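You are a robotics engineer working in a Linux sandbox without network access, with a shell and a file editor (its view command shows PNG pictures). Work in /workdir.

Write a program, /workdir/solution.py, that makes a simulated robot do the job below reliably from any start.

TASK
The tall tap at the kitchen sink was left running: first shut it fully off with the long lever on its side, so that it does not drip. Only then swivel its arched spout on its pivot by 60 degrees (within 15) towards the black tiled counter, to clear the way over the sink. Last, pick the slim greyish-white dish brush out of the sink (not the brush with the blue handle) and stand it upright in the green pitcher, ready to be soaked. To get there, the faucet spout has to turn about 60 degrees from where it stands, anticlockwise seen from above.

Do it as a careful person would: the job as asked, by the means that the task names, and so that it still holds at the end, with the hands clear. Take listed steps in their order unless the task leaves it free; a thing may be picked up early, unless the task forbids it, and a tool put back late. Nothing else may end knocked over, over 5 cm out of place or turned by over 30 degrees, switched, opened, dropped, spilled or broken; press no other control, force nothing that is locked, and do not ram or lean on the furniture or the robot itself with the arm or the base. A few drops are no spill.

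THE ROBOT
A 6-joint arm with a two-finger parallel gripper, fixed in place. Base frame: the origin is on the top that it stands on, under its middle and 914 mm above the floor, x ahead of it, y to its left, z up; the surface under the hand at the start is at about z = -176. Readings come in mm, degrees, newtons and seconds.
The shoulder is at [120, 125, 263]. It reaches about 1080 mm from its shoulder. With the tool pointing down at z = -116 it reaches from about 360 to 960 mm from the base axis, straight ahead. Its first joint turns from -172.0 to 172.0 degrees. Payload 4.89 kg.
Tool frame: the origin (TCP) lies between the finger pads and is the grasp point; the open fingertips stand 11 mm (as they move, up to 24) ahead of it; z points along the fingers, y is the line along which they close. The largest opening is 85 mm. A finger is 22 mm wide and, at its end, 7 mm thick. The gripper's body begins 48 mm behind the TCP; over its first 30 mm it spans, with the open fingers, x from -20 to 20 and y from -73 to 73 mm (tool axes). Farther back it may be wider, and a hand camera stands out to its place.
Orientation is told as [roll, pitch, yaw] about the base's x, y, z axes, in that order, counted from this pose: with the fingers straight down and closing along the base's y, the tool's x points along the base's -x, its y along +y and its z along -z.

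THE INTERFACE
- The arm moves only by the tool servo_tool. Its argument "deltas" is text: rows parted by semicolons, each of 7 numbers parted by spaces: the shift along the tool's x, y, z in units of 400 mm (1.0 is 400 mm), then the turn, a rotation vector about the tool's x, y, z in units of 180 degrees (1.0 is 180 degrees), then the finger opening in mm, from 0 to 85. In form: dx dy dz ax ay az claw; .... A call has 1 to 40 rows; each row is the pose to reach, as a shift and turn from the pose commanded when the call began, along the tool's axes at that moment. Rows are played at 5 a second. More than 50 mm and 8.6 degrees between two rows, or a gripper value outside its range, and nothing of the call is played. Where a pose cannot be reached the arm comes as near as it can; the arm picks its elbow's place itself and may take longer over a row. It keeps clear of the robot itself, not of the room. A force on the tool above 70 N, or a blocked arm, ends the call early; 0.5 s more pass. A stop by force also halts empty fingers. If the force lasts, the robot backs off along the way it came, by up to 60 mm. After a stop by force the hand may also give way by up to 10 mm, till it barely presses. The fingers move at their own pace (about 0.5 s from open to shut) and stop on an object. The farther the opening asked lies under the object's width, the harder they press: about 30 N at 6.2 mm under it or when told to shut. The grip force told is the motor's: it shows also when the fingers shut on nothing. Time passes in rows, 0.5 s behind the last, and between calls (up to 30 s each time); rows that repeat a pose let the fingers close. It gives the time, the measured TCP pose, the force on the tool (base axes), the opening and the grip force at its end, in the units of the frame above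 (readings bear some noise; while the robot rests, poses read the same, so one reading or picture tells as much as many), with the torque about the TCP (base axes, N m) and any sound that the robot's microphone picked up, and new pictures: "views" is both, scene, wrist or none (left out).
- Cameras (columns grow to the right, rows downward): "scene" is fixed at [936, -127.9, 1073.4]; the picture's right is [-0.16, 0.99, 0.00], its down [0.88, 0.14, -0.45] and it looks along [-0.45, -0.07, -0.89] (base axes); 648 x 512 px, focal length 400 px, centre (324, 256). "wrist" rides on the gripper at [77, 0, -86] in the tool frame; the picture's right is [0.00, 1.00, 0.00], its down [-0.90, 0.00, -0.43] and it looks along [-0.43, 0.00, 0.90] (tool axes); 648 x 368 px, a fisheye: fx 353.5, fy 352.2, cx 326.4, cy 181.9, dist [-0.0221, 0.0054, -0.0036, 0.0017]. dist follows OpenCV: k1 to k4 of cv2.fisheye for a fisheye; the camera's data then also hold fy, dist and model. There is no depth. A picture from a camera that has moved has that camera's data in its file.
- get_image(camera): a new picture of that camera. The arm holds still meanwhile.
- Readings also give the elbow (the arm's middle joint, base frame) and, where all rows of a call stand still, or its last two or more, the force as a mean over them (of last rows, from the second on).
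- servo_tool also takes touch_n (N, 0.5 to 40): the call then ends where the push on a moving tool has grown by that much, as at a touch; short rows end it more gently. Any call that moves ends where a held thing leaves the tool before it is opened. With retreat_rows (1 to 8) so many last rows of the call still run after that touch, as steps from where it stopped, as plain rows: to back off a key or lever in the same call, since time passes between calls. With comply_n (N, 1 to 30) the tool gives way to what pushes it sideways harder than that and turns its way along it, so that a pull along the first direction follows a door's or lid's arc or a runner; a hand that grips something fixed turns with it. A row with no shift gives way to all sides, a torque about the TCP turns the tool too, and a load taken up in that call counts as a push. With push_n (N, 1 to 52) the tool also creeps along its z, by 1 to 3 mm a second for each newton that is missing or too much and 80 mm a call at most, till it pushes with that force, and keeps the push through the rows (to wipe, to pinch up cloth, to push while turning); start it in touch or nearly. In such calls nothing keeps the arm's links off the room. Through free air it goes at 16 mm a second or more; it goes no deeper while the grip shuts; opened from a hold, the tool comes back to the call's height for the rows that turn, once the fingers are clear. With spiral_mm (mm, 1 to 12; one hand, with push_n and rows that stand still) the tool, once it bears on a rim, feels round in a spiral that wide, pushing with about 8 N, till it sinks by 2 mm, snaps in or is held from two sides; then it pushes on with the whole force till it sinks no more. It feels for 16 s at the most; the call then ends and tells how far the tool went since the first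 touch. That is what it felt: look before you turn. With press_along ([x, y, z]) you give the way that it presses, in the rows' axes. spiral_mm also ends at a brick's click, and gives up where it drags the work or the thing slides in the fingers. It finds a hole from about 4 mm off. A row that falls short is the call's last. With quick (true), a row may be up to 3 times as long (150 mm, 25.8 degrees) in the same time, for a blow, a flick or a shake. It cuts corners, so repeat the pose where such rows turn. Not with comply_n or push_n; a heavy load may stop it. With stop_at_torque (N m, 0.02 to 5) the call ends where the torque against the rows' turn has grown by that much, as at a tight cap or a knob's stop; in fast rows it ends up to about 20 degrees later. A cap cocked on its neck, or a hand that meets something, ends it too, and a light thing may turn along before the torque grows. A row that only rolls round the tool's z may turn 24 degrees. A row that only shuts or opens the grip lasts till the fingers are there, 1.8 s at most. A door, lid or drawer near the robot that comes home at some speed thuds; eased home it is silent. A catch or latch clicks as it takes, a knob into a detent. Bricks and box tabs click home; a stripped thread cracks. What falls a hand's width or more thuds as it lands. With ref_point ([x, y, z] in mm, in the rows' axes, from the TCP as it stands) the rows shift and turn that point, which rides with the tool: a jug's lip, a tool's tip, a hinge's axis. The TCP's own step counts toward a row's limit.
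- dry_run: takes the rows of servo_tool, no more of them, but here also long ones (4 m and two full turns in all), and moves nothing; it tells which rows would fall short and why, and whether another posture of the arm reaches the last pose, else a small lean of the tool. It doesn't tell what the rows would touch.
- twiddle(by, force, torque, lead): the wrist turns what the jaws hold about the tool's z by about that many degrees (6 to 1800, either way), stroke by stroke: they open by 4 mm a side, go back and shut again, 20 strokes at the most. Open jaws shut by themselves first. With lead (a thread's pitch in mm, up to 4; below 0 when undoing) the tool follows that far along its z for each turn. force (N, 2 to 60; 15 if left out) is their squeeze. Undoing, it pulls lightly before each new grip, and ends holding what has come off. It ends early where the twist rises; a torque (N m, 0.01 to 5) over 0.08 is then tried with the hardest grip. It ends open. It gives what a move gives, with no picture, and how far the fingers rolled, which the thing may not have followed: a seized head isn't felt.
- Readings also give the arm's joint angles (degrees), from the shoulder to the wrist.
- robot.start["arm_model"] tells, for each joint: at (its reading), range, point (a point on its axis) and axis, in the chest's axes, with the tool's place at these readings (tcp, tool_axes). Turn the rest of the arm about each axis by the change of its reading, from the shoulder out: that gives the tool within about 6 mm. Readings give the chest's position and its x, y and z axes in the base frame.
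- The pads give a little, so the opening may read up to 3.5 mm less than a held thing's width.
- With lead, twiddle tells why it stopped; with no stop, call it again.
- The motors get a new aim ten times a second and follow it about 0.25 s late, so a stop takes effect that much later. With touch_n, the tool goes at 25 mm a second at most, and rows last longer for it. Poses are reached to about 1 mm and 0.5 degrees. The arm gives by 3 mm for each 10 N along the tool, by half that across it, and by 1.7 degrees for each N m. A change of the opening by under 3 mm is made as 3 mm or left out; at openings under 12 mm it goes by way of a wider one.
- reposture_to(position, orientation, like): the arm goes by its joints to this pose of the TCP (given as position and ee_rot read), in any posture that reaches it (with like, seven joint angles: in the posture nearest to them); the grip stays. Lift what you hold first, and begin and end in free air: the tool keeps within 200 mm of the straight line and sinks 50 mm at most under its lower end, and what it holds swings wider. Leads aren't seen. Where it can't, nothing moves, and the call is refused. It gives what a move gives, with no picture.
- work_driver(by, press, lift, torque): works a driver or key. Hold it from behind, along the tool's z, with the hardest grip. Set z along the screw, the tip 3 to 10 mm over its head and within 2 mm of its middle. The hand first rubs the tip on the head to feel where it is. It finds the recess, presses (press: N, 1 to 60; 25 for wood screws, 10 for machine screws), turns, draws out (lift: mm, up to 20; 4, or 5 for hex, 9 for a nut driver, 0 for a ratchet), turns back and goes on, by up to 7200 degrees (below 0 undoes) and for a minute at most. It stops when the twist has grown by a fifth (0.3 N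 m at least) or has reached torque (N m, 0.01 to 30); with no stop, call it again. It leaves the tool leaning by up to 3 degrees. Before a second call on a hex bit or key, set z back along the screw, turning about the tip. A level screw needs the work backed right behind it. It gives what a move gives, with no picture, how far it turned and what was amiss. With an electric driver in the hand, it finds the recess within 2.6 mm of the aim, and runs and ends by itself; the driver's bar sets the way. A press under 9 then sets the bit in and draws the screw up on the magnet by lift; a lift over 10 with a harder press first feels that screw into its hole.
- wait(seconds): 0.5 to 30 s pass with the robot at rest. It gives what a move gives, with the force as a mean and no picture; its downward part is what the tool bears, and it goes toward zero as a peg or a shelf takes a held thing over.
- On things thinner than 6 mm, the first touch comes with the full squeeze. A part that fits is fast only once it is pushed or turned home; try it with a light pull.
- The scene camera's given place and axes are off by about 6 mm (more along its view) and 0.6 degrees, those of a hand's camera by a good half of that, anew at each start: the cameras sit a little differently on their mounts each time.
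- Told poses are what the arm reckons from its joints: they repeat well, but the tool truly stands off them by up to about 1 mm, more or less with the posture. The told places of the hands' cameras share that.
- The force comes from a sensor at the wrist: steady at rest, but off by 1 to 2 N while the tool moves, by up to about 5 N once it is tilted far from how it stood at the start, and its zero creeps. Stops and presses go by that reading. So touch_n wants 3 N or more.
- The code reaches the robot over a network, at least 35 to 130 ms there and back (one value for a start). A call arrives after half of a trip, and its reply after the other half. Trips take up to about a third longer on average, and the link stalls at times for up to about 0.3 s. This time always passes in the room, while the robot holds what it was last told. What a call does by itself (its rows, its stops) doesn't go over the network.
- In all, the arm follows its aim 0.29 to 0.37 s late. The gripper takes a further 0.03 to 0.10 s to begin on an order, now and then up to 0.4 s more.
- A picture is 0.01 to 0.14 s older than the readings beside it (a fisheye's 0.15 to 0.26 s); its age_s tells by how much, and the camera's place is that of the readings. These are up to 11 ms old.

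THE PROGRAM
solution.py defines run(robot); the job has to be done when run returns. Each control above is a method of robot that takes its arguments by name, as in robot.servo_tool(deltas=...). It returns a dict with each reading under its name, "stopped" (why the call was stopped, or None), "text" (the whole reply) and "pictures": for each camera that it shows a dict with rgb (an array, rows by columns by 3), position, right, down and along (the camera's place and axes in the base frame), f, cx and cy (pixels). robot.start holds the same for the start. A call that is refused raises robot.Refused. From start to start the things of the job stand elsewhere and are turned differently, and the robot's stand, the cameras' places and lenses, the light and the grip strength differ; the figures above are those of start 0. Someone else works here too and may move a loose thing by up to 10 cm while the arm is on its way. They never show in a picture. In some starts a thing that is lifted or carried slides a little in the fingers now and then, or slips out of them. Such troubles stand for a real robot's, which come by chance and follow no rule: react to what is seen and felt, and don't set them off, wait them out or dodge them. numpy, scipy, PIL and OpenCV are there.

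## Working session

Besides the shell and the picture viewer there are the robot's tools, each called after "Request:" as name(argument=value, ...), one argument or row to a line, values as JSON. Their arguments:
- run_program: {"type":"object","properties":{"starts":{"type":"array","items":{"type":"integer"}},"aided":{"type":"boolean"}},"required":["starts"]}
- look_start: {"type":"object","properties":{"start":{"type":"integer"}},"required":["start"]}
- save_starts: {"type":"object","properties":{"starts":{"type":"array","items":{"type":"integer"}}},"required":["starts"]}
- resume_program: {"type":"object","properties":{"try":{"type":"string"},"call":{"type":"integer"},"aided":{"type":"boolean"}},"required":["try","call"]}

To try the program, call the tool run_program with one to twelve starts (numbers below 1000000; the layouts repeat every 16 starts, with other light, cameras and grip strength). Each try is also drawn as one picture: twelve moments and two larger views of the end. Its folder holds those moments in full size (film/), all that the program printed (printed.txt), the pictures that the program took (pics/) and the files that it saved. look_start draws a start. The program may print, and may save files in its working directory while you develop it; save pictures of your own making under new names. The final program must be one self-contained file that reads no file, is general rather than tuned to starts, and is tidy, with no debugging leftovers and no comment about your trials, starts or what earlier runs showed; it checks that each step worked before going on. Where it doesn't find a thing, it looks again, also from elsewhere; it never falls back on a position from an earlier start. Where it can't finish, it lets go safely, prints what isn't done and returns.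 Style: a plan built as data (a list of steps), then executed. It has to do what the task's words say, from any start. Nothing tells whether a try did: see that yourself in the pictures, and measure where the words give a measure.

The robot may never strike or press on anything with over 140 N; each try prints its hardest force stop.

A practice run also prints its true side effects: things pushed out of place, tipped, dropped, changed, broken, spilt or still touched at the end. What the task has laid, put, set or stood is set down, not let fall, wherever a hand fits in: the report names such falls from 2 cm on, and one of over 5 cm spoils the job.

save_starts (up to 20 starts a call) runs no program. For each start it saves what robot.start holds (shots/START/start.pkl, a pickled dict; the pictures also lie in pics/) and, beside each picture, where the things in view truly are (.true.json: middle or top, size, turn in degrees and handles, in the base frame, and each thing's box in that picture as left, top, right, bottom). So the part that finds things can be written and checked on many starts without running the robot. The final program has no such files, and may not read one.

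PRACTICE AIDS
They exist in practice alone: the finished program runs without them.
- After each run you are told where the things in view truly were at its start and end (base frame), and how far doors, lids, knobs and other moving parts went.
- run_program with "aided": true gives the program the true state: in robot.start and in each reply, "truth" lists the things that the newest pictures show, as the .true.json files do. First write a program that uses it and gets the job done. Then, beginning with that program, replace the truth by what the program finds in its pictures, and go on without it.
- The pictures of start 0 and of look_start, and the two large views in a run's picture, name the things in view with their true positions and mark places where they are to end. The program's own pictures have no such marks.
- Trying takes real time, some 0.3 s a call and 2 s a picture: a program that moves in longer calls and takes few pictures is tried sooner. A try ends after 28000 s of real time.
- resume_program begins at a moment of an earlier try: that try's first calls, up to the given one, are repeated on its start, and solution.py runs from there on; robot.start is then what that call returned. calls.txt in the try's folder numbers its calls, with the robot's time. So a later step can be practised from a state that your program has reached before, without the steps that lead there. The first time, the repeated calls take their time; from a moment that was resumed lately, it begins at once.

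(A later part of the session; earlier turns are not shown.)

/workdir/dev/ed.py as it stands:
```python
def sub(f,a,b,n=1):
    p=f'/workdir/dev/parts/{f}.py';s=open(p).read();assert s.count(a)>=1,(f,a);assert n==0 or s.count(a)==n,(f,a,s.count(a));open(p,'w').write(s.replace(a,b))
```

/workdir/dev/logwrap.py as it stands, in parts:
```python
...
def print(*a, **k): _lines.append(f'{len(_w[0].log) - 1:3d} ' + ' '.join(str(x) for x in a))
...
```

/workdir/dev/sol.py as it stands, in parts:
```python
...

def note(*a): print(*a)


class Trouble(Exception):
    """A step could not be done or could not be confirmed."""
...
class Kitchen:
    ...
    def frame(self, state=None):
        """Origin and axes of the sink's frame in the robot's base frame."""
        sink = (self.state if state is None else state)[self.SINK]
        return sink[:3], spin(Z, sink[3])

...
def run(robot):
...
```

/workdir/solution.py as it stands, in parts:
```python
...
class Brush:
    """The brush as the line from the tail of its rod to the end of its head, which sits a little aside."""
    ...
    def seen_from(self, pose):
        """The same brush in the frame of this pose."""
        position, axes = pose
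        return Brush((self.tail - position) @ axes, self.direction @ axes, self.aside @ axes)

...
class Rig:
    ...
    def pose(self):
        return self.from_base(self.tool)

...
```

```bash
cd /workdir/dev; python - <<'E'
from ed import sub
sub('10_geometry','from collections import namedtuple','''"""Shuts the kitchen tap, swivels its spout aside and stands the dish brush, head down, in the green pitcher.

The sink is located in the pictures; everything else is then measured and planned in the sink's own frame.
The job is a list of steps, each with its check (make_plan), and run() works through that list.
Lengths are in mm, angles in degrees and forces in newtons.
"""

from collections import namedtuple''')
E
cat > fin.py <<'E'
import re,glob,ast,collections
s=''.join(open(f).read() for f in sorted(glob.glob('/workdir/dev/parts/*.py')))
s=s.replace('def note(*a): print(*a)\n\n\n','')
s=''.join(l for l in s.splitlines(True) if not l.strip().startswith('note('))
s=s.rstrip()+'\n'
open('/workdir/dev/final.py','w').write(s)
t=ast.parse(s)
print('lines',s.count('\n'),'long',[i+1 for i,l in enumerate(s.split('\n')) if len(l)>120])
words=collections.Counter(re.findall(r'[A-Za-z_]\w*',s))
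names=set()
for n in ast.walk(t):
    if isinstance(n,(ast.FunctionDef,ast.ClassDef)):names.add(n.name)
    if isinstance(n,ast.Name):names.add(n.id)
    if isinstance(n,ast.alias):names.add(n.asname or n.name)
    if isinstance(n,ast.Attribute) and isinstance(n.ctx,ast.Store):names.add(n.attr)
    if isinstance(n,ast.arg):names.add(n.arg)
import builtins
print('once',sorted(n for n in names if words[n]==1 and not hasattr(builtins,n)))
for f in ast.walk(t):
    if isinstance(f,ast.FunctionDef):
        st={n.id for n in ast.walk(f) if isinstance(n,ast.Name) and isinstance(n.ctx,ast.Store)}|{a.arg for a in f.args.args}
        ld={n.id for n in ast.walk(f) if isinstance(n,ast.Name) and isinstance(n.ctx,ast.Load)}
        if st-ld-{'_','self'}:print(f.name,st-ld-{'_','self'})
print([l for l in s.split('\n') if re.search(r'note\b|open\(|pickle|truth',l)])
E
python fin.py; python -m pyflakes final.py 2>&1 | head; python -m pycodestyle --max-line-length=120 final.py 2>&1 | head
```

```text
lines 1394 long []
once ['ndimage', 'seen_from']
[]
python3.13: No module named pyflakes
python3.13: No module named pycodestyle
```

```bash
cd /workdir/dev; python - <<'E'
from ed import sub
sub('10_geometry','from scipy import ndimage\n','')
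sub('35_things','''    def seen_from(self, pose):
        """The same brush in the frame of this pose."""
        position, axes = pose
        return Brush((self.tail - position) @ axes, self.direction @ axes, self.aside @ axes)

''','')
sub('30_views','''    SINK, ANGLE = slice(0, 4), {"lever": 4, "spout": 5}
    MOUNT = {"wrist": slice(6, 12), "scene": slice(12, 18)}
    SPREAD =''','''    SINK, ANGLE = slice(0, 4), {"lever": 4, "spout": 5}         # the sink's x, y, z and yaw; the tap's angles
    MOUNT = {"wrist": slice(6, 12), "scene": slice(12, 18)}     # each camera's shift and tilt
    # How far each entry may lie from its first guess.
    SPREAD =''')
sub('80_plan','SETBACKS = 12','SETBACKS = 12     # how often the plan may go back')
E
python fin.py; cp final.py ../solution.py; python -c "import runpy;runpy.run_path('/workdir/solution.py')"; head -30 ../solution.py; grep -n "#" ../solution.py | cut -c1-150
```

```text
lines 1389 long []
once []
[]
"""Shuts the kitchen tap, swivels its spout aside and stands the dish brush, head down, in the green pitcher.

The sink is located in the pictures; everything else is then measured and planned in the sink's own frame.
The job is a list of steps, each with its check (make_plan), and run() works through that list.
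Lengths are in mm, angles in degrees and forces in newtons.
"""

from collections import namedtuple

import cv2
import numpy as np
from scipy.spatial.distance import cdist
from scipy.spatial.transform import Rotation

X, Y, Z = np.eye(3)
DOWN = np.diag([-1.0, 1.0, -1.0])


class Trouble(Exception):
    """A step could not be done or could not be confirmed."""


# ---------------------------------------------------------------- geometry

def unit(v):
    v = np.asarray(v, float)
    return v / np.maximum(np.linalg.norm(v, axis=-1, keepdims=True), 1e-9)


def spin(axis, degrees):
23:# ---------------------------------------------------------------- geometry
66:# ---------------------------------------------------------------- shapes
67:# The shapes are given in the sink's own frame (mm): the origin lies under the spout's
68:# pivot, x runs along the wall away from the black tiles, y from the wall over the basin.
71:RIM = (-400.0, 437.0, -66.0, 449.0)          # steel top: x from, to, y from, to
72:BASIN = (-343.0, 399.0, 50.0, 407.0)         # its opening
75:PLANTS_Y, PLANTS_Z = -5.0, 690.0             # how far the plants on the sill reach out and up
77:LEVER_PIVOT = np.array([0.0, 0.0, 75.0])     # the lever turns about x and is shut at 0 degrees
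89:BLOCKS = np.array([                                          # lowest and highest corner
90:    [(-FAR, BASIN[3] - 4, -FAR), (FAR, COUNTER_Y + 10, RIM_Z)],  # the counter round the basin
94:    [(-FAR, -FAR, -FAR), (FAR, -66, 102)],                   # backsplash
95:    [(-FAR, -FAR, -FAR), (FAR, -78, FAR)],                   # wall and window
96:    [(-FAR, -FAR, 200), (FAR, -62, 310)],                    # moulding
97:    [(-FAR, -FAR, 280), (FAR, -20, 310)],                    # sill
98:    [(-FAR, -FAR, 310), (FAR, PLANTS_Y, PLANTS_Z)],          # its plants
100:BASIN_LID = np.array([[(-FAR, -FAR, -FAR), (FAR, COUNTER_Y, RIM_Z)]])    # covers whatever is in the basin
128:# ---------------------------------------------------------------- pictures
247:    SINK, ANGLE = slice(0, 4), {"lever": 4, "spout": 5}         # the sink's x, y, z and yaw; the tap's angles
248:    MOUNT = {"wrist": slice(6, 12), "scene": slice(12, 18)}     # each camera's shift and tilt
249:    # How far each entry may lie from its first guess.
251:    PADS = np.array([0.0, 35.0, 100.0])      # the hand camera's tilt is counted about the pads
403:# ---------------------------------------------------------------- the pitcher and the brush
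625:# ---------------------------------------------------------------- the arm
653:    EASY = np.array([(-180, 180), (-180, 180), (12, 180), (20, 250), (15, 140), (-180, 180)])    # clear of itself
708:# ---------------------------------------------------------------- moving and looking
709:# A pose is a pair (position, axes). The poses below are in the sink's frame.
757:        self.opening, self.aim = 85.0, self.tool     # as last commanded
761:        self.brush = None                            # as it lies in the basin
762:        self.held = None                             # the brush in the tool's frame
763:        self.standing = False                        # whether the brush was seen standing in the pitcher
944:# ---------------------------------------------------------------- steps at the tap
949:SPOUT_TURN, SPOUT_TOLERANCE = 58.0, 10.0     # stays just short of the pivot's stop
950:LEVER_TOLERANCE, LEVER_OVERRUN = 2.5, 8.0    # the overrun presses the lever home against its stop
1049:        # The hand does not turn with the lever, which therefore rolls outwards along the pads.
1102:# ---------------------------------------------------------------- steps with the brush
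1107:# How far the camera stands short of the pitcher, how high, and by how many degrees it looks aside.
1110:# A grip is its distance from the tail, the fingers' tilt towards the head and their lean to the side.
1111:# With a tilt past 90 degrees, the hand is turned round so that its camera is on the tail's side.
1150:    sightings = [[(0.6, lay_down(rig))]] if still_held(rig) else []     # having laid it counts like one view
1302:    # An early or late landing is right if the rod has slid between the pads, and wrong if the pitcher has moved.
1323:# ---------------------------------------------------------------- the plan
1325:# A step is tried until its check passes. When its tries are used up, the plan goes back to the
1326:# step named by back_to, if there is one. A step whose skip_if holds is not needed.
1328:SETBACKS = 12     # how often the plan may go back
```

Request:
run_program(
  starts=[4104,4105,4106,4107,4108,4109,4110,4111,4112,4113,4114,4115],
)

```text
start 4104: the program ran to its end; ended at 146 s after 90 calls; force stops 0; side effects: none; picture: runs/024_start4104/film.png
truly, at the start (base frame, mm): faucet lever middle [517.0, -396.0, 82.0], turned to 45.0 degrees (shut 0.0, open 45.0); faucet spout middle [610.0, -276.0, 315.0], turned to 0.0 degrees (shut 0.0, open 60.0); dish brush middle [692.0, -190.0, -166.0], turned -90.0 degrees; stoneware pitcher middle [845.0, -152.0, -85.0], turned 40.0 degrees; jade plant middle [301.0, -495.0, 492.0], turned -90.0 degrees; sink window right crank middle [110.0, -555.0, 355.0], turned to 0.0 degrees (shut 0.0, open 720.0); sink window right sash middle [292.0, -618.0, 718.0], turned to 0.0 degrees (shut 0.0, open 40.0)
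truly, at the end (base frame, mm): faucet lever middle [517.0, -390.0, 84.0], turned to 0.0 degrees (shut 0.0, open 45.0); faucet spout middle [513.0, -330.0, 315.0], turned to 57.9 degrees (shut 0.0, open 60.0); dish brush middle [814.0, -158.0, -35.0], turned -30.0 degrees; stoneware pitcher middle [845.0, -152.0, -85.0], turned 40.0 degrees; soap dispenser pump middle [885.0, -400.0, 168.0], slid to -0.0 (shut 0.0, open 13.0); soap dispenser middle [875.0, -400.0, 78.0], turned 180.0 degrees; soap tray middle [830.0, -400.0, 14.0], turned -90.0 degrees; mint plant middle [681.0, -500.0, 412.0], turned -90.0 degrees; pothos cutting middle [941.0, -476.0, 426.0], turned -90.0 degrees
truly, parts that move: faucet lever turns from 0 (shut) to 45 (open) degrees: 45 at the start, -0 to 45 on the way, 0 at the end; faucet spout turns from 0 (shut) to 60 (open) degrees: 0 at the start, 0 to 57.9 on the way, 57.9 at the end; sink window right crank turns from 0 (shut) to 720 (open) degrees: 0 at the start, 0 to 0 on the way, 0 at the end; sink window right sash turns from 0 (shut) to 40 (open) degrees: 0 at the start, 0 to 0 on the way, 0 at the end; drinking water lever turns from 0 (shut) to 60 (open) degrees: 0 at the start, 0 to 0 on the way, 0 at the end; soap dispenser pump slides from 0 (shut) to 13 (open) mm: -0 at the start, -0 to -0 on the way, -0 at the end; sink window left crank turns from 0 (shut) to 720 (open) degrees: 0 at the start, 0 to 0 on the way, 0 at the end
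done: find the sink and its tap
done: shut the tap with its lever
done: swivel the spout by 60 degrees
done: find the brush and the pitcher
done: make room for the hand at the brush's tail
done: pick up the brush
done: set the brush down in the pitcher
done: leave the brush standing in the pitcher

start 4105: the program ran to its end; ended at 255 s after 151 calls; force stops 0; side effects: jug was pushed out of place; picture: runs/024_start4105/film.png
truly, at the start (base frame, mm): faucet lever middle [517.0, -396.0, 82.0], turned to 45.0 degrees (shut 0.0, open 45.0); faucet spout middle [610.0, -276.0, 315.0], turned to 0.0 degrees (shut 0.0, open 60.0); dish brush middle [692.0, -190.0, -166.0], turned -90.0 degrees; stoneware pitcher middle [824.0, -138.0, -85.0], turned 180.0 degrees; jade plant middle [301.0, -495.0, 492.0], turned -90.0 degrees
truly, at the end (base frame, mm): faucet lever middle [517.0, -390.0, 84.0], turned to 0.0 degrees (shut 0.0, open 45.0); faucet spout middle [513.0, -329.0, 315.0], turned to 57.9 degrees (shut 0.0, open 60.0); dish brush middle [804.0, -76.0, -40.0], turned -14.0 degrees; stoneware pitcher middle [767.0, -52.0, -85.0], turned 129.0 degrees; soap dispenser pump middle [885.0, -400.0, 168.0], slid to -0.0 (shut 0.0, open 13.0)
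truly, parts that move: faucet lever turns from 0 (shut) to 45 (open) degrees: 45 at the start, -0 to 45 on the way, 0 at the end; faucet spout turns from 0 (shut) to 60 (open) degrees: 0 at the start, 0 to 57.9 on the way, 57.9 at the end; drinking water lever turns from 0 (shut) to 60 (open) degrees: 0 at the start, 0 to 0 on the way, 0 at the end; soap dispenser pump slides from 0 (shut) to 13 (open) mm: -0 at the start, -0 to -0 on the way, -0 at the end; sink window right sash turns from 0 (shut) to 40 (open) degrees: 0 at the start, 0 to 0 on the way, 0 at the end
done: find the sink and its tap
done: shut the tap with its lever
done: swivel the spout by 60 degrees
done: find the brush and the pitcher
done: make room for the hand at the brush's tail
pick up the brush: the hand met something on its way to the brush
done: find the brush and the pitcher
make room for the hand at the brush's tail: the brush is not between the fingers
done: find the brush and the pitcher
done: make room for the hand at the brush's tail
done: pick up the brush
done: set the brush down in the pitcher
done: leave the brush standing in the pitcher

start 4106: the program ran to its end; ended at 142 s after 85 calls; force stops 0; side effects: none; picture: runs/024_start4106/film.png
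truly, at the start (base frame, mm): faucet lever middle [517.0, -396.0, 82.0], turned to 45.0 degrees (shut 0.0, open 45.0); faucet spout middle [610.0, -276.0, 315.0], turned to 0.0 degrees (shut 0.0, open 60.0); dish brush middle [692.0, -190.0, -166.0], turned -90.0 degrees; stoneware pitcher middle [836.0, -216.0, -85.0], turned 75.0 degrees; jade plant middle [301.0, -495.0, 492.0], turned -90.0 degrees; sink window right sash middle [292.0, -618.0, 718.0], turned to 0.0 degrees (shut 0.0, open 40.0)
truly, at the end (base frame, mm): faucet lever middle [517.0, -390.0, 84.0], turned to 0.0 degrees (shut 0.0, open 45.0); faucet spout middle [514.0, -329.0, 315.0], turned to 57.7 degrees (shut 0.0, open 60.0); dish brush middle [820.0, -225.0, -35.0], turned -44.0 degrees; stoneware pitcher middle [836.0, -216.0, -85.0], turned 75.0 degrees; soap dispenser pump middle [885.0, -400.0, 168.0], slid to -0.0 (shut 0.0, open 13.0); soap dispenser middle [875.0, -400.0, 78.0], turned 180.0 degrees; mint plant middle [681.0, -500.0, 412.0], turned -90.0 degrees; soap tray middle [830.0, -400.0, 14.0], turned -90.0 degrees; pothos cutting middle [941.0, -475.0, 426.0], turned -90.0 degrees; sink stopper middle [1005.0, -400.0, 19.0], turned -90.0 degrees
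truly, parts that move: faucet lever turns from 0 (shut) to 45 (open) degrees: 45 at the start, -0 to 45 on the way, 0 at the end; faucet spout turns from 0 (shut) to 60 (open) degrees: 0 at the start, -0.2 to 57.7 on the way, 57.7 at the end; sink window right sash turns from 0 (shut) to 40 (open) degrees: 0 at the start, 0 to 0 on the way, 0 at the end; drinking water lever turns from 0 (shut) to 60 (open) degrees: 0 at the start, 0 to 0 on the way, 0 at the end; soap dispenser pump slides from 0 (shut) to 13 (open) mm: -0 at the start, -0 to -0 on the way, -0 at the end; sink window right crank turns from 0 (shut) to 720 (open) degrees: 0 at the start, 0 to 0 on the way, 0 at the end
done: find the sink and its tap
done: shut the tap with its lever
done: swivel the spout by 60 degrees
done: find the brush and the pitcher
done: make room for the hand at the brush's tail
done: pick up the brush
done: set the brush down in the pitcher
done: leave the brush standing in the pitcher

start 4107: the program ran to its end; ended at 147 s after 89 calls; force stops 0; side effects: none; picture: runs/024_start4107/film.png
truly, at the start (base frame, mm): faucet lever middle [517.0, -396.0, 82.0], turned to 45.0 degrees (shut 0.0, open 45.0); faucet spout middle [610.0, -276.0, 315.0], turned to 0.0 degrees (shut 0.0, open 60.0); dish brush middle [692.0, -190.0, -166.0], turned -90.0 degrees; stoneware pitcher middle [930.0, -73.0, -85.0], turned 95.0 degrees; jade plant middle [301.0, -495.0, 492.0], turned -90.0 degrees
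truly, at the end (base frame, mm): faucet lever middle [517.0, -390.0, 84.0], turned to 0.0 degrees (shut 0.0, open 45.0); faucet spout middle [514.0, -329.0, 315.0], turned to 57.6 degrees (shut 0.0, open 60.0); dish brush middle [923.0, -92.0, -35.0], turned -15.0 degrees; stoneware pitcher middle [930.0, -73.0, -85.0], turned 95.0 degrees; soap dispenser pump middle [885.0, -400.0, 168.0], slid to -0.0 (shut 0.0, open 13.0); soap dispenser middle [875.0, -400.0, 78.0], turned 180.0 degrees; soap tray middle [830.0, -400.0, 14.0], turned -90.0 degrees
truly, parts that move: faucet lever turns from 0 (shut) to 45 (open) degrees: 45 at the start, -0 to 45 on the way, 0 at the end; faucet spout turns from 0 (shut) to 60 (open) degrees: 0 at the start, -0.1 to 57.6 on the way, 57.6 at the end; drinking water lever turns from 0 (shut) to 60 (open) degrees: 0 at the start, 0 to 0 on the way, 0 at the end; soap dispenser pump slides from 0 (shut) to 13 (open) mm: -0 at the start, -0 to -0 on the way, -0 at the end; sink window right sash turns from 0 (shut) to 40 (open) degrees: 0 at the start, 0 to 0 on the way, 0 at the end
done: find the sink and its tap
done: shut the tap with its lever
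done: swivel the spout by 60 degrees
done: find the brush and the pitcher
done: make room for the hand at the brush's tail
done: pick up the brush
done: set the brush down in the pitcher
done: leave the brush standing in the pitcher

start 4108: the program ran to its end; ended at 151 s after 87 calls; force stops 0; side effects: none; picture: runs/024_start4108/film.png
truly, at the start (base frame, mm): faucet lever middle [517.0, -396.0, 82.0], turned to 45.0 degrees (shut 0.0, open 45.0); faucet spout middle [610.0, -276.0, 315.0], turned to 0.0 degrees (shut 0.0, open 60.0); dish brush middle [692.0, -190.0, -166.0], turned -90.0 degrees; stoneware pitcher middle [884.0, -69.0, -85.0], turned 152.0 degrees; jade plant middle [301.0, -495.0, 492.0], turned -90.0 degrees; sink window right sash middle [292.0, -618.0, 718.0], turned to 0.0 degrees (shut 0.0, open 40.0); sink window right crank middle [110.0, -555.0, 355.0], turned to 0.0 degrees (shut 0.0, open 720.0)
truly, at the end (base frame, mm): faucet lever middle [517.0, -390.0, 84.0], turned to 0.0 degrees (shut 0.0, open 45.0); faucet spout middle [513.0, -329.0, 315.0], turned to 57.9 degrees (shut 0.0, open 60.0); dish brush middle [900.0, -79.0, -35.0], turned 0.0 degrees; stoneware pitcher middle [884.0, -69.0, -85.0], turned 152.0 degrees; soap dispenser pump middle [885.0, -400.0, 168.0], slid to -0.0 (shut 0.0, open 13.0); soap dispenser middle [875.0, -400.0, 78.0], turned 180.0 degrees; soap tray middle [830.0, -400.0, 14.0], turned -90.0 degrees
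truly, parts that move: faucet lever turns from 0 (shut) to 45 (open) degrees: 45 at the start, -0 to 45 on the way, 0 at the end; faucet spout turns from 0 (shut) to 60 (open) degrees: 0 at the start, -0.2 to 57.9 on the way, 57.9 at the end; sink window right sash turns from 0 (shut) to 40 (open) degrees: 0 at the start, 0 to 0 on the way, 0 at the end; sink window right crank turns from 0 (shut) to 720 (open) degrees: 0 at the start, 0 to 0 on the way, 0 at the end; drinking water lever turns from 0 (shut) to 60 (open) degrees: 0 at the start, 0 to 0 on the way, 0 at the end; soap dispenser pump slides from 0 (shut) to 13 (open) mm: -0 at the start, -0 to -0 on the way, -0 at the end
done: find the sink and its tap
done: shut the tap with its lever
done: swivel the spout by 60 degrees
done: find the brush and the pitcher
done: make room for the hand at the brush's tail
done: pick up the brush
done: set the brush down in the pitcher
done: leave the brush standing in the pitcher

start 4109: the program ran to its end; ended at 144 s after 84 calls; force stops 0; side effects: none; picture: runs/024_start4109/film.png
truly, at the start (base frame, mm): faucet lever middle [517.0, -396.0, 82.0], turned to 45.0 degrees (shut 0.0, open 45.0); faucet spout middle [610.0, -276.0, 315.0], turned to 0.0 degrees (shut 0.0, open 60.0); dish brush middle [692.0, -190.0, -166.0], turned -90.0 degrees; stoneware pitcher middle [888.0, -177.0, -85.0], turned -126.0 degrees
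truly, at the end (base frame, mm): faucet lever middle [517.0, -390.0, 84.0], turned to 0.0 degrees (shut 0.0, open 45.0); faucet spout middle [513.0, -330.0, 315.0], turned to 57.9 degrees (shut 0.0, open 60.0); dish brush middle [895.0, -159.0, -35.0], turned -30.0 degrees; stoneware pitcher middle [888.0, -177.0, -85.0], turned -126.0 degrees; soap dispenser pump middle [885.0, -400.0, 168.0], slid to -0.0 (shut 0.0, open 13.0); soap dispenser middle [875.0, -400.0, 78.0], turned 180.0 degrees; soap tray middle [830.0, -400.0, 14.0], turned -90.0 degrees; mint plant middle [681.0, -500.0, 412.0], turned -90.0 degrees; sink stopper middle [1005.0, -400.0, 19.0], turned -90.0 degrees
truly, parts that move: faucet lever turns from 0 (shut) to 45 (open) degrees: 45 at the start, -0 to 45 on the way, 0 at the end; faucet spout turns from 0 (shut) to 60 (open) degrees: 0 at the start, 0 to 57.9 on the way, 57.9 at the end; drinking water lever turns from 0 (shut) to 60 (open) degrees: 0 at the start, 0 to 0 on the way, 0 at the end; soap dispenser pump slides from 0 (shut) to 13 (open) mm: -0 at the start, -0 to -0 on the way, -0 at the end; sink window right sash turns from 0 (shut) to 40 (open) degrees: 0 at the start, 0 to 0 on the way, 0 at the end; sink window left crank turns from 0 (shut) to 720 (open) degrees: 0 at the start, 0 to 0 on the way, 0 at the end
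done: find the sink and its tap
done: shut the tap with its lever
done: swivel the spout by 60 degrees
done: find the brush and the pitcher
done: make room for the hand at the brush's tail
done: pick up the brush
done: set the brush down in the pitcher
done: leave the brush standing in the pitcher

start 4110: the program ran to its end; ended at 153 s after 98 calls; force stops 0; side effects: none; picture: runs/024_start4110/film.png
truly, at the start (base frame, mm): faucet lever middle [517.0, -396.0, 82.0], turned to 45.0 degrees (shut 0.0, open 45.0); faucet spout middle [610.0, -276.0, 315.0], turned to 0.0 degrees (shut 0.0, open 60.0); dish brush middle [692.0, -190.0, -166.0], turned -90.0 degrees; stoneware pitcher middle [861.0, -163.0, -85.0], turned 90.0 degrees; jade plant middle [301.0, -495.0, 492.0], turned -90.0 degrees; sink window right sash middle [292.0, -618.0, 718.0], turned to 0.0 degrees (shut 0.0, open 40.0); sink window right crank middle [110.0, -555.0, 355.0], turned to 0.0 degrees (shut 0.0, open 720.0)
truly, at the end (base frame, mm): faucet lever middle [517.0, -390.0, 84.0], turned to 0.0 degrees (shut 0.0, open 45.0); faucet spout middle [514.0, -329.0, 315.0], turned to 57.8 degrees (shut 0.0, open 60.0); dish brush middle [861.0, -185.0, -35.0], turned -30.0 degrees; stoneware pitcher middle [861.0, -163.0, -85.0], turned 90.0 degrees; soap dispenser pump middle [885.0, -400.0, 168.0], slid to -0.0 (shut 0.0, open 13.0); soap dispenser middle [875.0, -400.0, 78.0], turned 180.0 degrees; soap tray middle [830.0, -400.0, 14.0], turned -90.0 degrees; mint plant middle [681.0, -500.0, 412.0], turned -90.0 degrees; pothos cutting middle [941.0, -476.0, 426.0], turned -90.0 degrees; sink stopper middle [1005.0, -400.0, 19.0], turned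 -90.0 degrees
truly, parts that move: faucet lever turns from 0 (shut) to 45 (open) degrees: 45 at the start, -0 to 45 on the way, 0 at the end; faucet spout turns from 0 (shut) to 60 (open) degrees: 0 at the start, 0 to 57.8 on the way, 57.8 at the end; sink window right sash turns from 0 (shut) to 40 (open) degrees: 0 at the start, 0 to 0 on the way, 0 at the end; sink window right crank turns from 0 (shut) to 720 (open) degrees: 0 at the start, 0 to 0 on the way, 0 at the end; drinking water lever turns from 0 (shut) to 60 (open) degrees: 0 at the start, 0 to 0 on the way, 0 at the end; soap dispenser pump slides from 0 (shut) to 13 (open) mm: -0 at the start, -0 to -0 on the way, -0 at the end; sink window left crank turns from 0 (shut) to 720 (open) degrees: 0 at the start, 0 to 0 on the way, 0 at the end
done: find the sink and its tap
done: shut the tap with its lever
done: swivel the spout by 60 degrees
done: find the brush and the pitcher
done: make room for the hand at the brush's tail
done: pick up the brush
done: set the brush down in the pitcher
done: leave the brush standing in the pitcher

start 4111: the program ran to its end; ended at 141 s after 86 calls; force stops 0; side effects: none; picture: runs/024_start4111/film.png
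truly, at the start (base frame, mm): faucet lever middle [517.0, -396.0, 82.0], turned to 45.0 degrees (shut 0.0, open 45.0); faucet spout middle [610.0, -276.0, 315.0], turned to 0.0 degrees (shut 0.0, open 60.0); dish brush middle [692.0, -190.0, -166.0], turned -90.0 degrees; stoneware pitcher middle [880.0, -68.0, -85.0], turned -167.0 degrees; mint plant middle [681.0, -500.0, 412.0], turned -90.0 degrees
truly, at the end (base frame, mm): faucet lever middle [517.0, -390.0, 84.0], turned to 0.0 degrees (shut 0.0, open 45.0); faucet spout middle [514.0, -329.0, 315.0], turned to 57.7 degrees (shut 0.0, open 60.0); dish brush middle [890.0, -64.0, -35.0], turned 0.0 degrees; stoneware pitcher middle [880.0, -68.0, -85.0], turned -167.0 degrees; soap dispenser pump middle [885.0, -400.0, 168.0], slid to -0.0 (shut 0.0, open 13.0); soap dispenser middle [875.0, -400.0, 78.0], turned 180.0 degrees
truly, parts that move: faucet lever turns from 0 (shut) to 45 (open) degrees: 45 at the start, -0 to 45 on the way, 0 at the end; faucet spout turns from 0 (shut) to 60 (open) degrees: 0 at the start, 0 to 57.7 on the way, 57.7 at the end; drinking water lever turns from 0 (shut) to 60 (open) degrees: 0 at the start, 0 to 0 on the way, 0 at the end; soap dispenser pump slides from 0 (shut) to 13 (open) mm: -0 at the start, -0 to -0 on the way, -0 at the end; sink window right sash turns from 0 (shut) to 40 (open) degrees: 0 at the start, 0 to 0 on the way, 0 at the end
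done: find the sink and its tap
done: shut the tap with its lever
done: swivel the spout by 60 degrees
done: find the brush and the pitcher
done: make room for the hand at the brush's tail
done: pick up the brush
done: set the brush down in the pitcher
done: leave the brush standing in the pitcher

start 4112: the program ran to its end; ended at 145 s after 86 calls; force stops 0; side effects: none; picture: runs/024_start4112/film.png
truly, at the start (base frame, mm): faucet lever middle [517.0, -396.0, 82.0], turned to 45.0 degrees (shut 0.0, open 45.0); faucet spout middle [610.0, -276.0, 315.0], turned to 0.0 degrees (shut 0.0, open 60.0); dish brush middle [692.0, -190.0, -166.0], turned -90.0 degrees; stoneware pitcher middle [848.0, -89.0, -85.0], turned -159.0 degrees; jade plant middle [301.0, -495.0, 492.0], turned -90.0 degrees; sink window right crank middle [110.0, -555.0, 355.0], turned to 0.0 degrees (shut 0.0, open 720.0); sink window right sash middle [292.0, -618.0, 718.0], turned to 0.0 degrees (shut 0.0, open 40.0)
truly, at the end (base frame, mm): faucet lever middle [517.0, -390.0, 84.0], turned to 0.0 degrees (shut 0.0, open 45.0); faucet spout middle [514.0, -329.0, 315.0], turned to 57.7 degrees (shut 0.0, open 60.0); dish brush middle [895.0, -87.0, -39.0], turned -15.0 degrees; stoneware pitcher middle [848.0, -89.0, -85.0], turned -159.0 degrees; soap dispenser pump middle [885.0, -400.0, 168.0], slid to -0.0 (shut 0.0, open 13.0); soap dispenser middle [875.0, -400.0, 78.0], turned 180.0 degrees; soap tray middle [830.0, -400.0, 14.0], turned -90.0 degrees
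truly, parts that move: faucet lever turns from 0 (shut) to 45 (open) degrees: 45 at the start, -0 to 45 on the way, 0 at the end; faucet spout turns from 0 (shut) to 60 (open) degrees: 0 at the start, -0.2 to 57.7 on the way, 57.7 at the end; sink window right crank turns from 0 (shut) to 720 (open) degrees: 0 at the start, 0 to 0 on the way, 0 at the end; sink window right sash turns from 0 (shut) to 40 (open) degrees: 0 at the start, 0 to 0 on the way, 0 at the end; drinking water lever turns from 0 (shut) to 60 (open) degrees: 0 at the start, 0 to 0 on the way, 0 at the end; soap dispenser pump slides from 0 (shut) to 13 (open) mm: -0 at the start, -0 to -0 on the way, -0 at the end
done: find the sink and its tap
done: shut the tap with its lever
done: swivel the spout by 60 degrees
done: find the brush and the pitcher
done: make room for the hand at the brush's tail
done: pick up the brush
done: set the brush down in the pitcher
done: leave the brush standing in the pitcher

start 4113: the program ran to its end; ended at 144 s after 86 calls; force stops 0; side effects: none; picture: runs/024_start4113/film.png
truly, at the start (base frame, mm): faucet lever middle [517.0, -396.0, 82.0], turned to 45.0 degrees (shut 0.0, open 45.0); faucet spout middle [610.0, -276.0, 315.0], turned to 0.0 degrees (shut 0.0, open 60.0); dish brush middle [692.0, -190.0, -166.0], turned -90.0 degrees; stoneware pitcher middle [846.0, -184.0, -85.0], turned -41.0 degrees
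truly, at the end (base frame, mm): faucet lever middle [517.0, -390.0, 84.0], turned to 0.0 degrees (shut 0.0, open 45.0); faucet spout middle [514.0, -329.0, 315.0], turned to 57.9 degrees (shut 0.0, open 60.0); dish brush middle [836.0, -170.0, -35.0], turned -30.0 degrees; stoneware pitcher middle [846.0, -184.0, -85.0], turned -41.0 degrees; soap dispenser pump middle [885.0, -400.0, 168.0], slid to -0.0 (shut 0.0, open 13.0); soap dispenser middle [875.0, -400.0, 78.0], turned 180.0 degrees; soap tray middle [830.0, -400.0, 14.0], turned -90.0 degrees; mint plant middle [681.0, -500.0, 412.0], turned -90.0 degrees; pothos cutting middle [941.0, -475.0, 426.0], turned -90.0 degrees
truly, parts that move: faucet lever turns from 0 (shut) to 45 (open) degrees: 45 at the start, -0 to 45 on the way, 0 at the end; faucet spout turns from 0 (shut) to 60 (open) degrees: 0 at the start, 0 to 57.9 on the way, 57.9 at the end; drinking water lever turns from 0 (shut) to 60 (open) degrees: 0 at the start, 0 to 0 on the way, 0 at the end; soap dispenser pump slides from 0 (shut) to 13 (open) mm: -0 at the start, -0 to -0 on the way, -0 at the end; sink window right sash turns from 0 (shut) to 40 (open) degrees: 0 at the start, 0 to 0 on the way, 0 at the end; sink window left crank turns from 0 (shut) to 720 (open) degrees: 0 at the start, 0 to 0 on the way, 0 at the end
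done: find the sink and its tap
done: shut the tap with its lever
done: swivel the spout by 60 degrees
done: find the brush and the pitcher
done: make room for the hand at the brush's tail
done: pick up the brush
done: set the brush down in the pitcher
done: leave the brush standing in the pitcher

start 4114: the program ran to its end; ended at 141 s after 85 calls; force stops 0; side effects: none; picture: runs/024_start4114/film.png
truly, at the start (base frame, mm): faucet lever middle [517.0, -396.0, 82.0], turned to 45.0 degrees (shut 0.0, open 45.0); faucet spout middle [610.0, -276.0, 315.0], turned to 0.0 degrees (shut 0.0, open 60.0); dish brush middle [692.0, -190.0, -166.0], turned -90.0 degrees; stoneware pitcher middle [823.0, -160.0, -85.0], turned -72.0 degrees; jade plant middle [301.0, -495.0, 492.0], turned -90.0 degrees; sink window right sash middle [292.0, -618.0, 718.0], turned to 0.0 degrees (shut 0.0, open 40.0); sink window right crank middle [110.0, -555.0, 355.0], turned to 0.0 degrees (shut 0.0, open 720.0)
truly, at the end (base frame, mm): faucet lever middle [517.0, -390.0, 84.0], turned to 0.0 degrees (shut 0.0, open 45.0); faucet spout middle [513.0, -330.0, 315.0], turned to 58.2 degrees (shut 0.0, open 60.0); dish brush middle [845.0, -152.0, -37.0], turned -30.0 degrees; stoneware pitcher middle [823.0, -160.0, -85.0], turned -72.0 degrees; soap dispenser pump middle [885.0, -400.0, 168.0], slid to -0.0 (shut 0.0, open 13.0); soap dispenser middle [875.0, -400.0, 78.0], turned 180.0 degrees; soap tray middle [830.0, -400.0, 14.0], turned -90.0 degrees; mint plant middle [681.0, -500.0, 412.0], turned -90.0 degrees
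truly, parts that move: faucet lever turns from 0 (shut) to 45 (open) degrees: 45 at the start, -0 to 45 on the way, 0 at the end; faucet spout turns from 0 (shut) to 60 (open) degrees: 0 at the start, 0 to 58.2 on the way, 58.2 at the end; sink window right sash turns from 0 (shut) to 40 (open) degrees: 0 at the start, 0 to 0 on the way, 0 at the end; sink window right crank turns from 0 (shut) to 720 (open) degrees: 0 at the start, 0 to 0 on the way, 0 at the end; drinking water lever turns from 0 (shut) to 60 (open) degrees: 0 at the start, 0 to 0 on the way, 0 at the end; soap dispenser pump slides from 0 (shut) to 13 (open) mm: -0 at the start, -0 to -0 on the way, -0 at the end; right tip-out tray turns from 0 (shut) to 40 (open) degrees: -0 at the start, -0 to -0 on the way, -0 at the end
done: find the sink and its tap
done: shut the tap with its lever
done: swivel the spout by 60 degrees
done: find the brush and the pitcher
done: make room for the hand at the brush's tail
done: pick up the brush
done: set the brush down in the pitcher
done: leave the brush standing in the pitcher

start 4115: the program ran to its end; ended at 297 s after 173 calls; force stops 0; side effects: none; picture: runs/024_start4115/film.png
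truly, at the start (base frame, mm): faucet lever middle [517.0, -396.0, 82.0], turned to 45.0 degrees (shut 0.0, open 45.0); faucet spout middle [610.0, -276.0, 315.0], turned to 0.0 degrees (shut 0.0, open 60.0); dish brush middle [692.0, -190.0, -166.0], turned -90.0 degrees; stoneware pitcher middle [849.0, -150.0, -85.0], turned 51.0 degrees; jade plant middle [301.0, -495.0, 492.0], turned -90.0 degrees; sink window right sash middle [292.0, -618.0, 718.0], turned to 0.0 degrees (shut 0.0, open 40.0); sink window right crank middle [110.0, -555.0, 355.0], turned to 0.0 degrees (shut 0.0, open 720.0)
truly, at the end (base frame, mm): faucet lever middle [517.0, -390.0, 84.0], turned to 0.0 degrees (shut 0.0, open 45.0); faucet spout middle [513.0, -330.0, 315.0], turned to 57.9 degrees (shut 0.0, open 60.0); dish brush middle [836.0, -157.0, -35.0], turned 59.0 degrees; stoneware pitcher middle [849.0, -150.0, -85.0], turned 51.0 degrees; soap dispenser pump middle [885.0, -400.0, 168.0], slid to -0.0 (shut 0.0, open 13.0); soap dispenser middle [875.0, -400.0, 78.0], turned 180.0 degrees; soap tray middle [830.0, -400.0, 14.0], turned -90.0 degrees; mint plant middle [681.0, -500.0, 412.0], turned -90.0 degrees; pothos cutting middle [941.0, -476.0, 426.0], turned -90.0 degrees
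truly, parts that move: faucet lever turns from 0 (shut) to 45 (open) degrees: 45 at the start, -0 to 45 on the way, 0 at the end; faucet spout turns from 0 (shut) to 60 (open) degrees: 0 at the start, 0 to 57.9 on the way, 57.9 at the end; sink window right sash turns from 0 (shut) to 40 (open) degrees: 0 at the start, 0 to 0 on the way, 0 at the end; sink window right crank turns from 0 (shut) to 720 (open) degrees: 0 at the start, 0 to 0 on the way, 0 at the end; drinking water lever turns from 0 (shut) to 60 (open) degrees: 0 at the start, 0 to 0 on the way, 0 at the end; soap dispenser pump slides from 0 (shut) to 13 (open) mm: -0 at the start, -0 to -0 on the way, -0 at the end; sink window left crank turns from 0 (shut) to 720 (open) degrees: 0 at the start, 0 to 0 on the way, 0 at the end
done: find the sink and its tap
done: shut the tap with its lever
done: swivel the spout by 60 degrees
done: find the brush and the pitcher
done: make room for the hand at the brush's tail
pick up the brush: the hand did not get where it was sent (stopped in row 5: the held thing left the tool; the commanded pose is now the measured one)
done: find the brush and the pitcher
done: make room for the hand at the brush's tail
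pick up the brush: the hand did not get where it was sent (stopped in row 5: the held thing left the tool; the commanded pose is now the measured one)
done: find the brush and the pitcher
done: make room for the hand at the brush's tail
done: pick up the brush
done: set the brush down in the pitcher
done: leave the brush standing in the pitcher
```

```bash
cd /workdir/runs/024_start4105; ls . pics film; sed -n 38,125p calls.txt | cut -c1-170
```

```text
.:
calls.txt
film
film.png
pics
printed.txt
solution.py

film:
00_0s.png
01_14s.png
02_36s.png
03_56s.png
04_77s.png
05_93s.png
06_108s.png
07_130s.png
08_157s.png
09_186s.png
10_226s.png
11_255s.png

pics:
000_scene.json
000_scene.png
000_wrist.json
000_wrist.png
004_wrist.json
004_wrist.png
007_scene.json
007_scene.png
013_wrist.json
013_wrist.png
029_wrist.json
029_wrist.png
047_wrist.json
047_wrist.png
051_wrist.json
051_wrist.png
056_wrist.json
056_wrist.png
061_wrist.json
061_wrist.png
068_wrist.json
068_wrist.png
073_wrist.json
073_wrist.png
094_wrist.json
094_wrist.png
098_wrist.json
098_wrist.png
132_wrist.json
132_wrist.png
137_wrist.json
137_wrist.png
141_wrist.json
141_wrist.png
145_wrist.json
145_wrist.png
155_wrist.json
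155_wrist.png
160_wrist.json
160_wrist.png
165_wrist.json
165_wrist.png
173_wrist.json
173_wrist.png
181_wrist.json
181_wrist.png
38 66.1 s get_image
39 66.4 s dry_run
40 68.5 s servo_tool
41 69.6 s wait
42 69.6 s get_image
43 70.7 s dry_run
44 73.2 s servo_tool
45 74.2 s wait
46 74.3 s get_image
47 75.5 s dry_run
48 77.0 s servo_tool
49 78.0 s wait
50 78.1 s get_image
51 81.5 s servo_tool
52 83.0 s servo_tool
53 83.0 s dry_run
54 86.1 s servo_tool
55 87.1 s wait
56 87.2 s get_image
57 88.3 s dry_run
58 90.8 s servo_tool
59 92.1 s wait
60 92.1 s get_image
61 93.4 s dry_run
62 95.5 s servo_tool
63 102.2 s servo_tool
64 103.3 s servo_tool
65 106.9 s servo_tool
66 108.3 s servo_tool
67 109.3 s servo_tool
68 111.0 s servo_tool
69 112.7 s servo_tool
70 115.6 s servo_tool
71 115.6 s dry_run
72 118.9 s servo_tool
73 120.0 s wait
74 121.0 s servo_tool
75 122.1 s wait
76 122.2 s get_image
77 123.2 s dry_run
78 125.6 s servo_tool
79 126.7 s wait
80 126.7 s get_image
81 127.9 s dry_run
82 130.0 s servo_tool
83 136.9 s servo_tool
84 137.9 s servo_tool
85 141.6 s servo_tool
86 144.8 s servo_tool
87 145.9 s servo_tool
88 147.6 s servo_tool
89 149.3 s servo_tool
90 152.1 s servo_tool
91 152.2 s dry_run
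92 152.3 s dry_run
93 152.4 s dry_run
94 157.5 s servo_tool
95 166.2 s servo_tool
96 167.7 s servo_tool
97 170.5 s servo_tool
98 171.6 s servo_tool
99 173.3 s servo_tool
100 176.3 s servo_tool
101 177.4 s wait
102 178.5 s servo_tool
103 178.6 s dry_run
104 182.2 s servo_tool
105 183.3 s wait
106 184.3 s servo_tool
107 185.4 s wait
108 185.4 s get_image
109 186.3 s dry_run
110 188.8 s servo_tool
111 189.8 s wait
112 189.9 s get_image
113 190.9 s dry_run
114 194.6 s servo_tool
115 195.7 s wait
116 195.7 s get_image
117 202.6 s servo_tool
118 203.7 s wait
119 203.7 s get_image
120 204.8 s servo_tool
121 208.7 s servo_tool
122 210.8 s servo_tool
123 211.8 s servo_tool
124 213.5 s servo_tool
125 215.2 s servo_tool
```

View /workdir/runs/024_start4105/film.png

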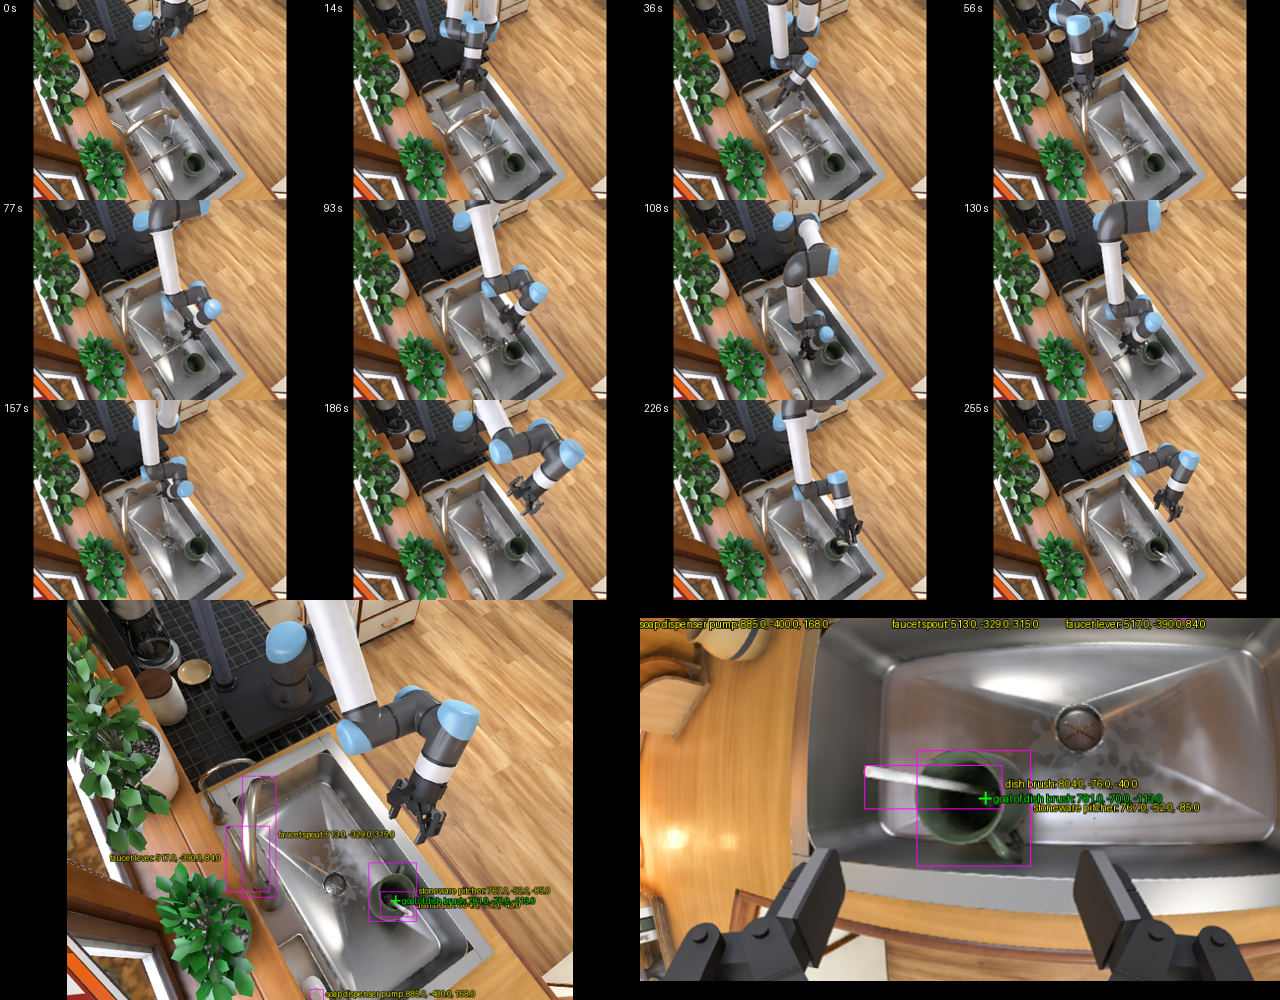

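```bash
cd /workdir/runs/024_start4105/pics; python - <<'E'
import cv2,numpy as np
N=['051','056','061','068','073','094','098','132']
I=[cv2.putText(cv2.imread(f'{n}_wrist.png'),n,(10,30),0,1,(0,255,255),2) for n in N]
cv2.imwrite('/workdir/pics/m.png',np.vstack([np.hstack(I[i:i+2]) for i in range(0,8,2)]))
E
```

```text
(no output)
```

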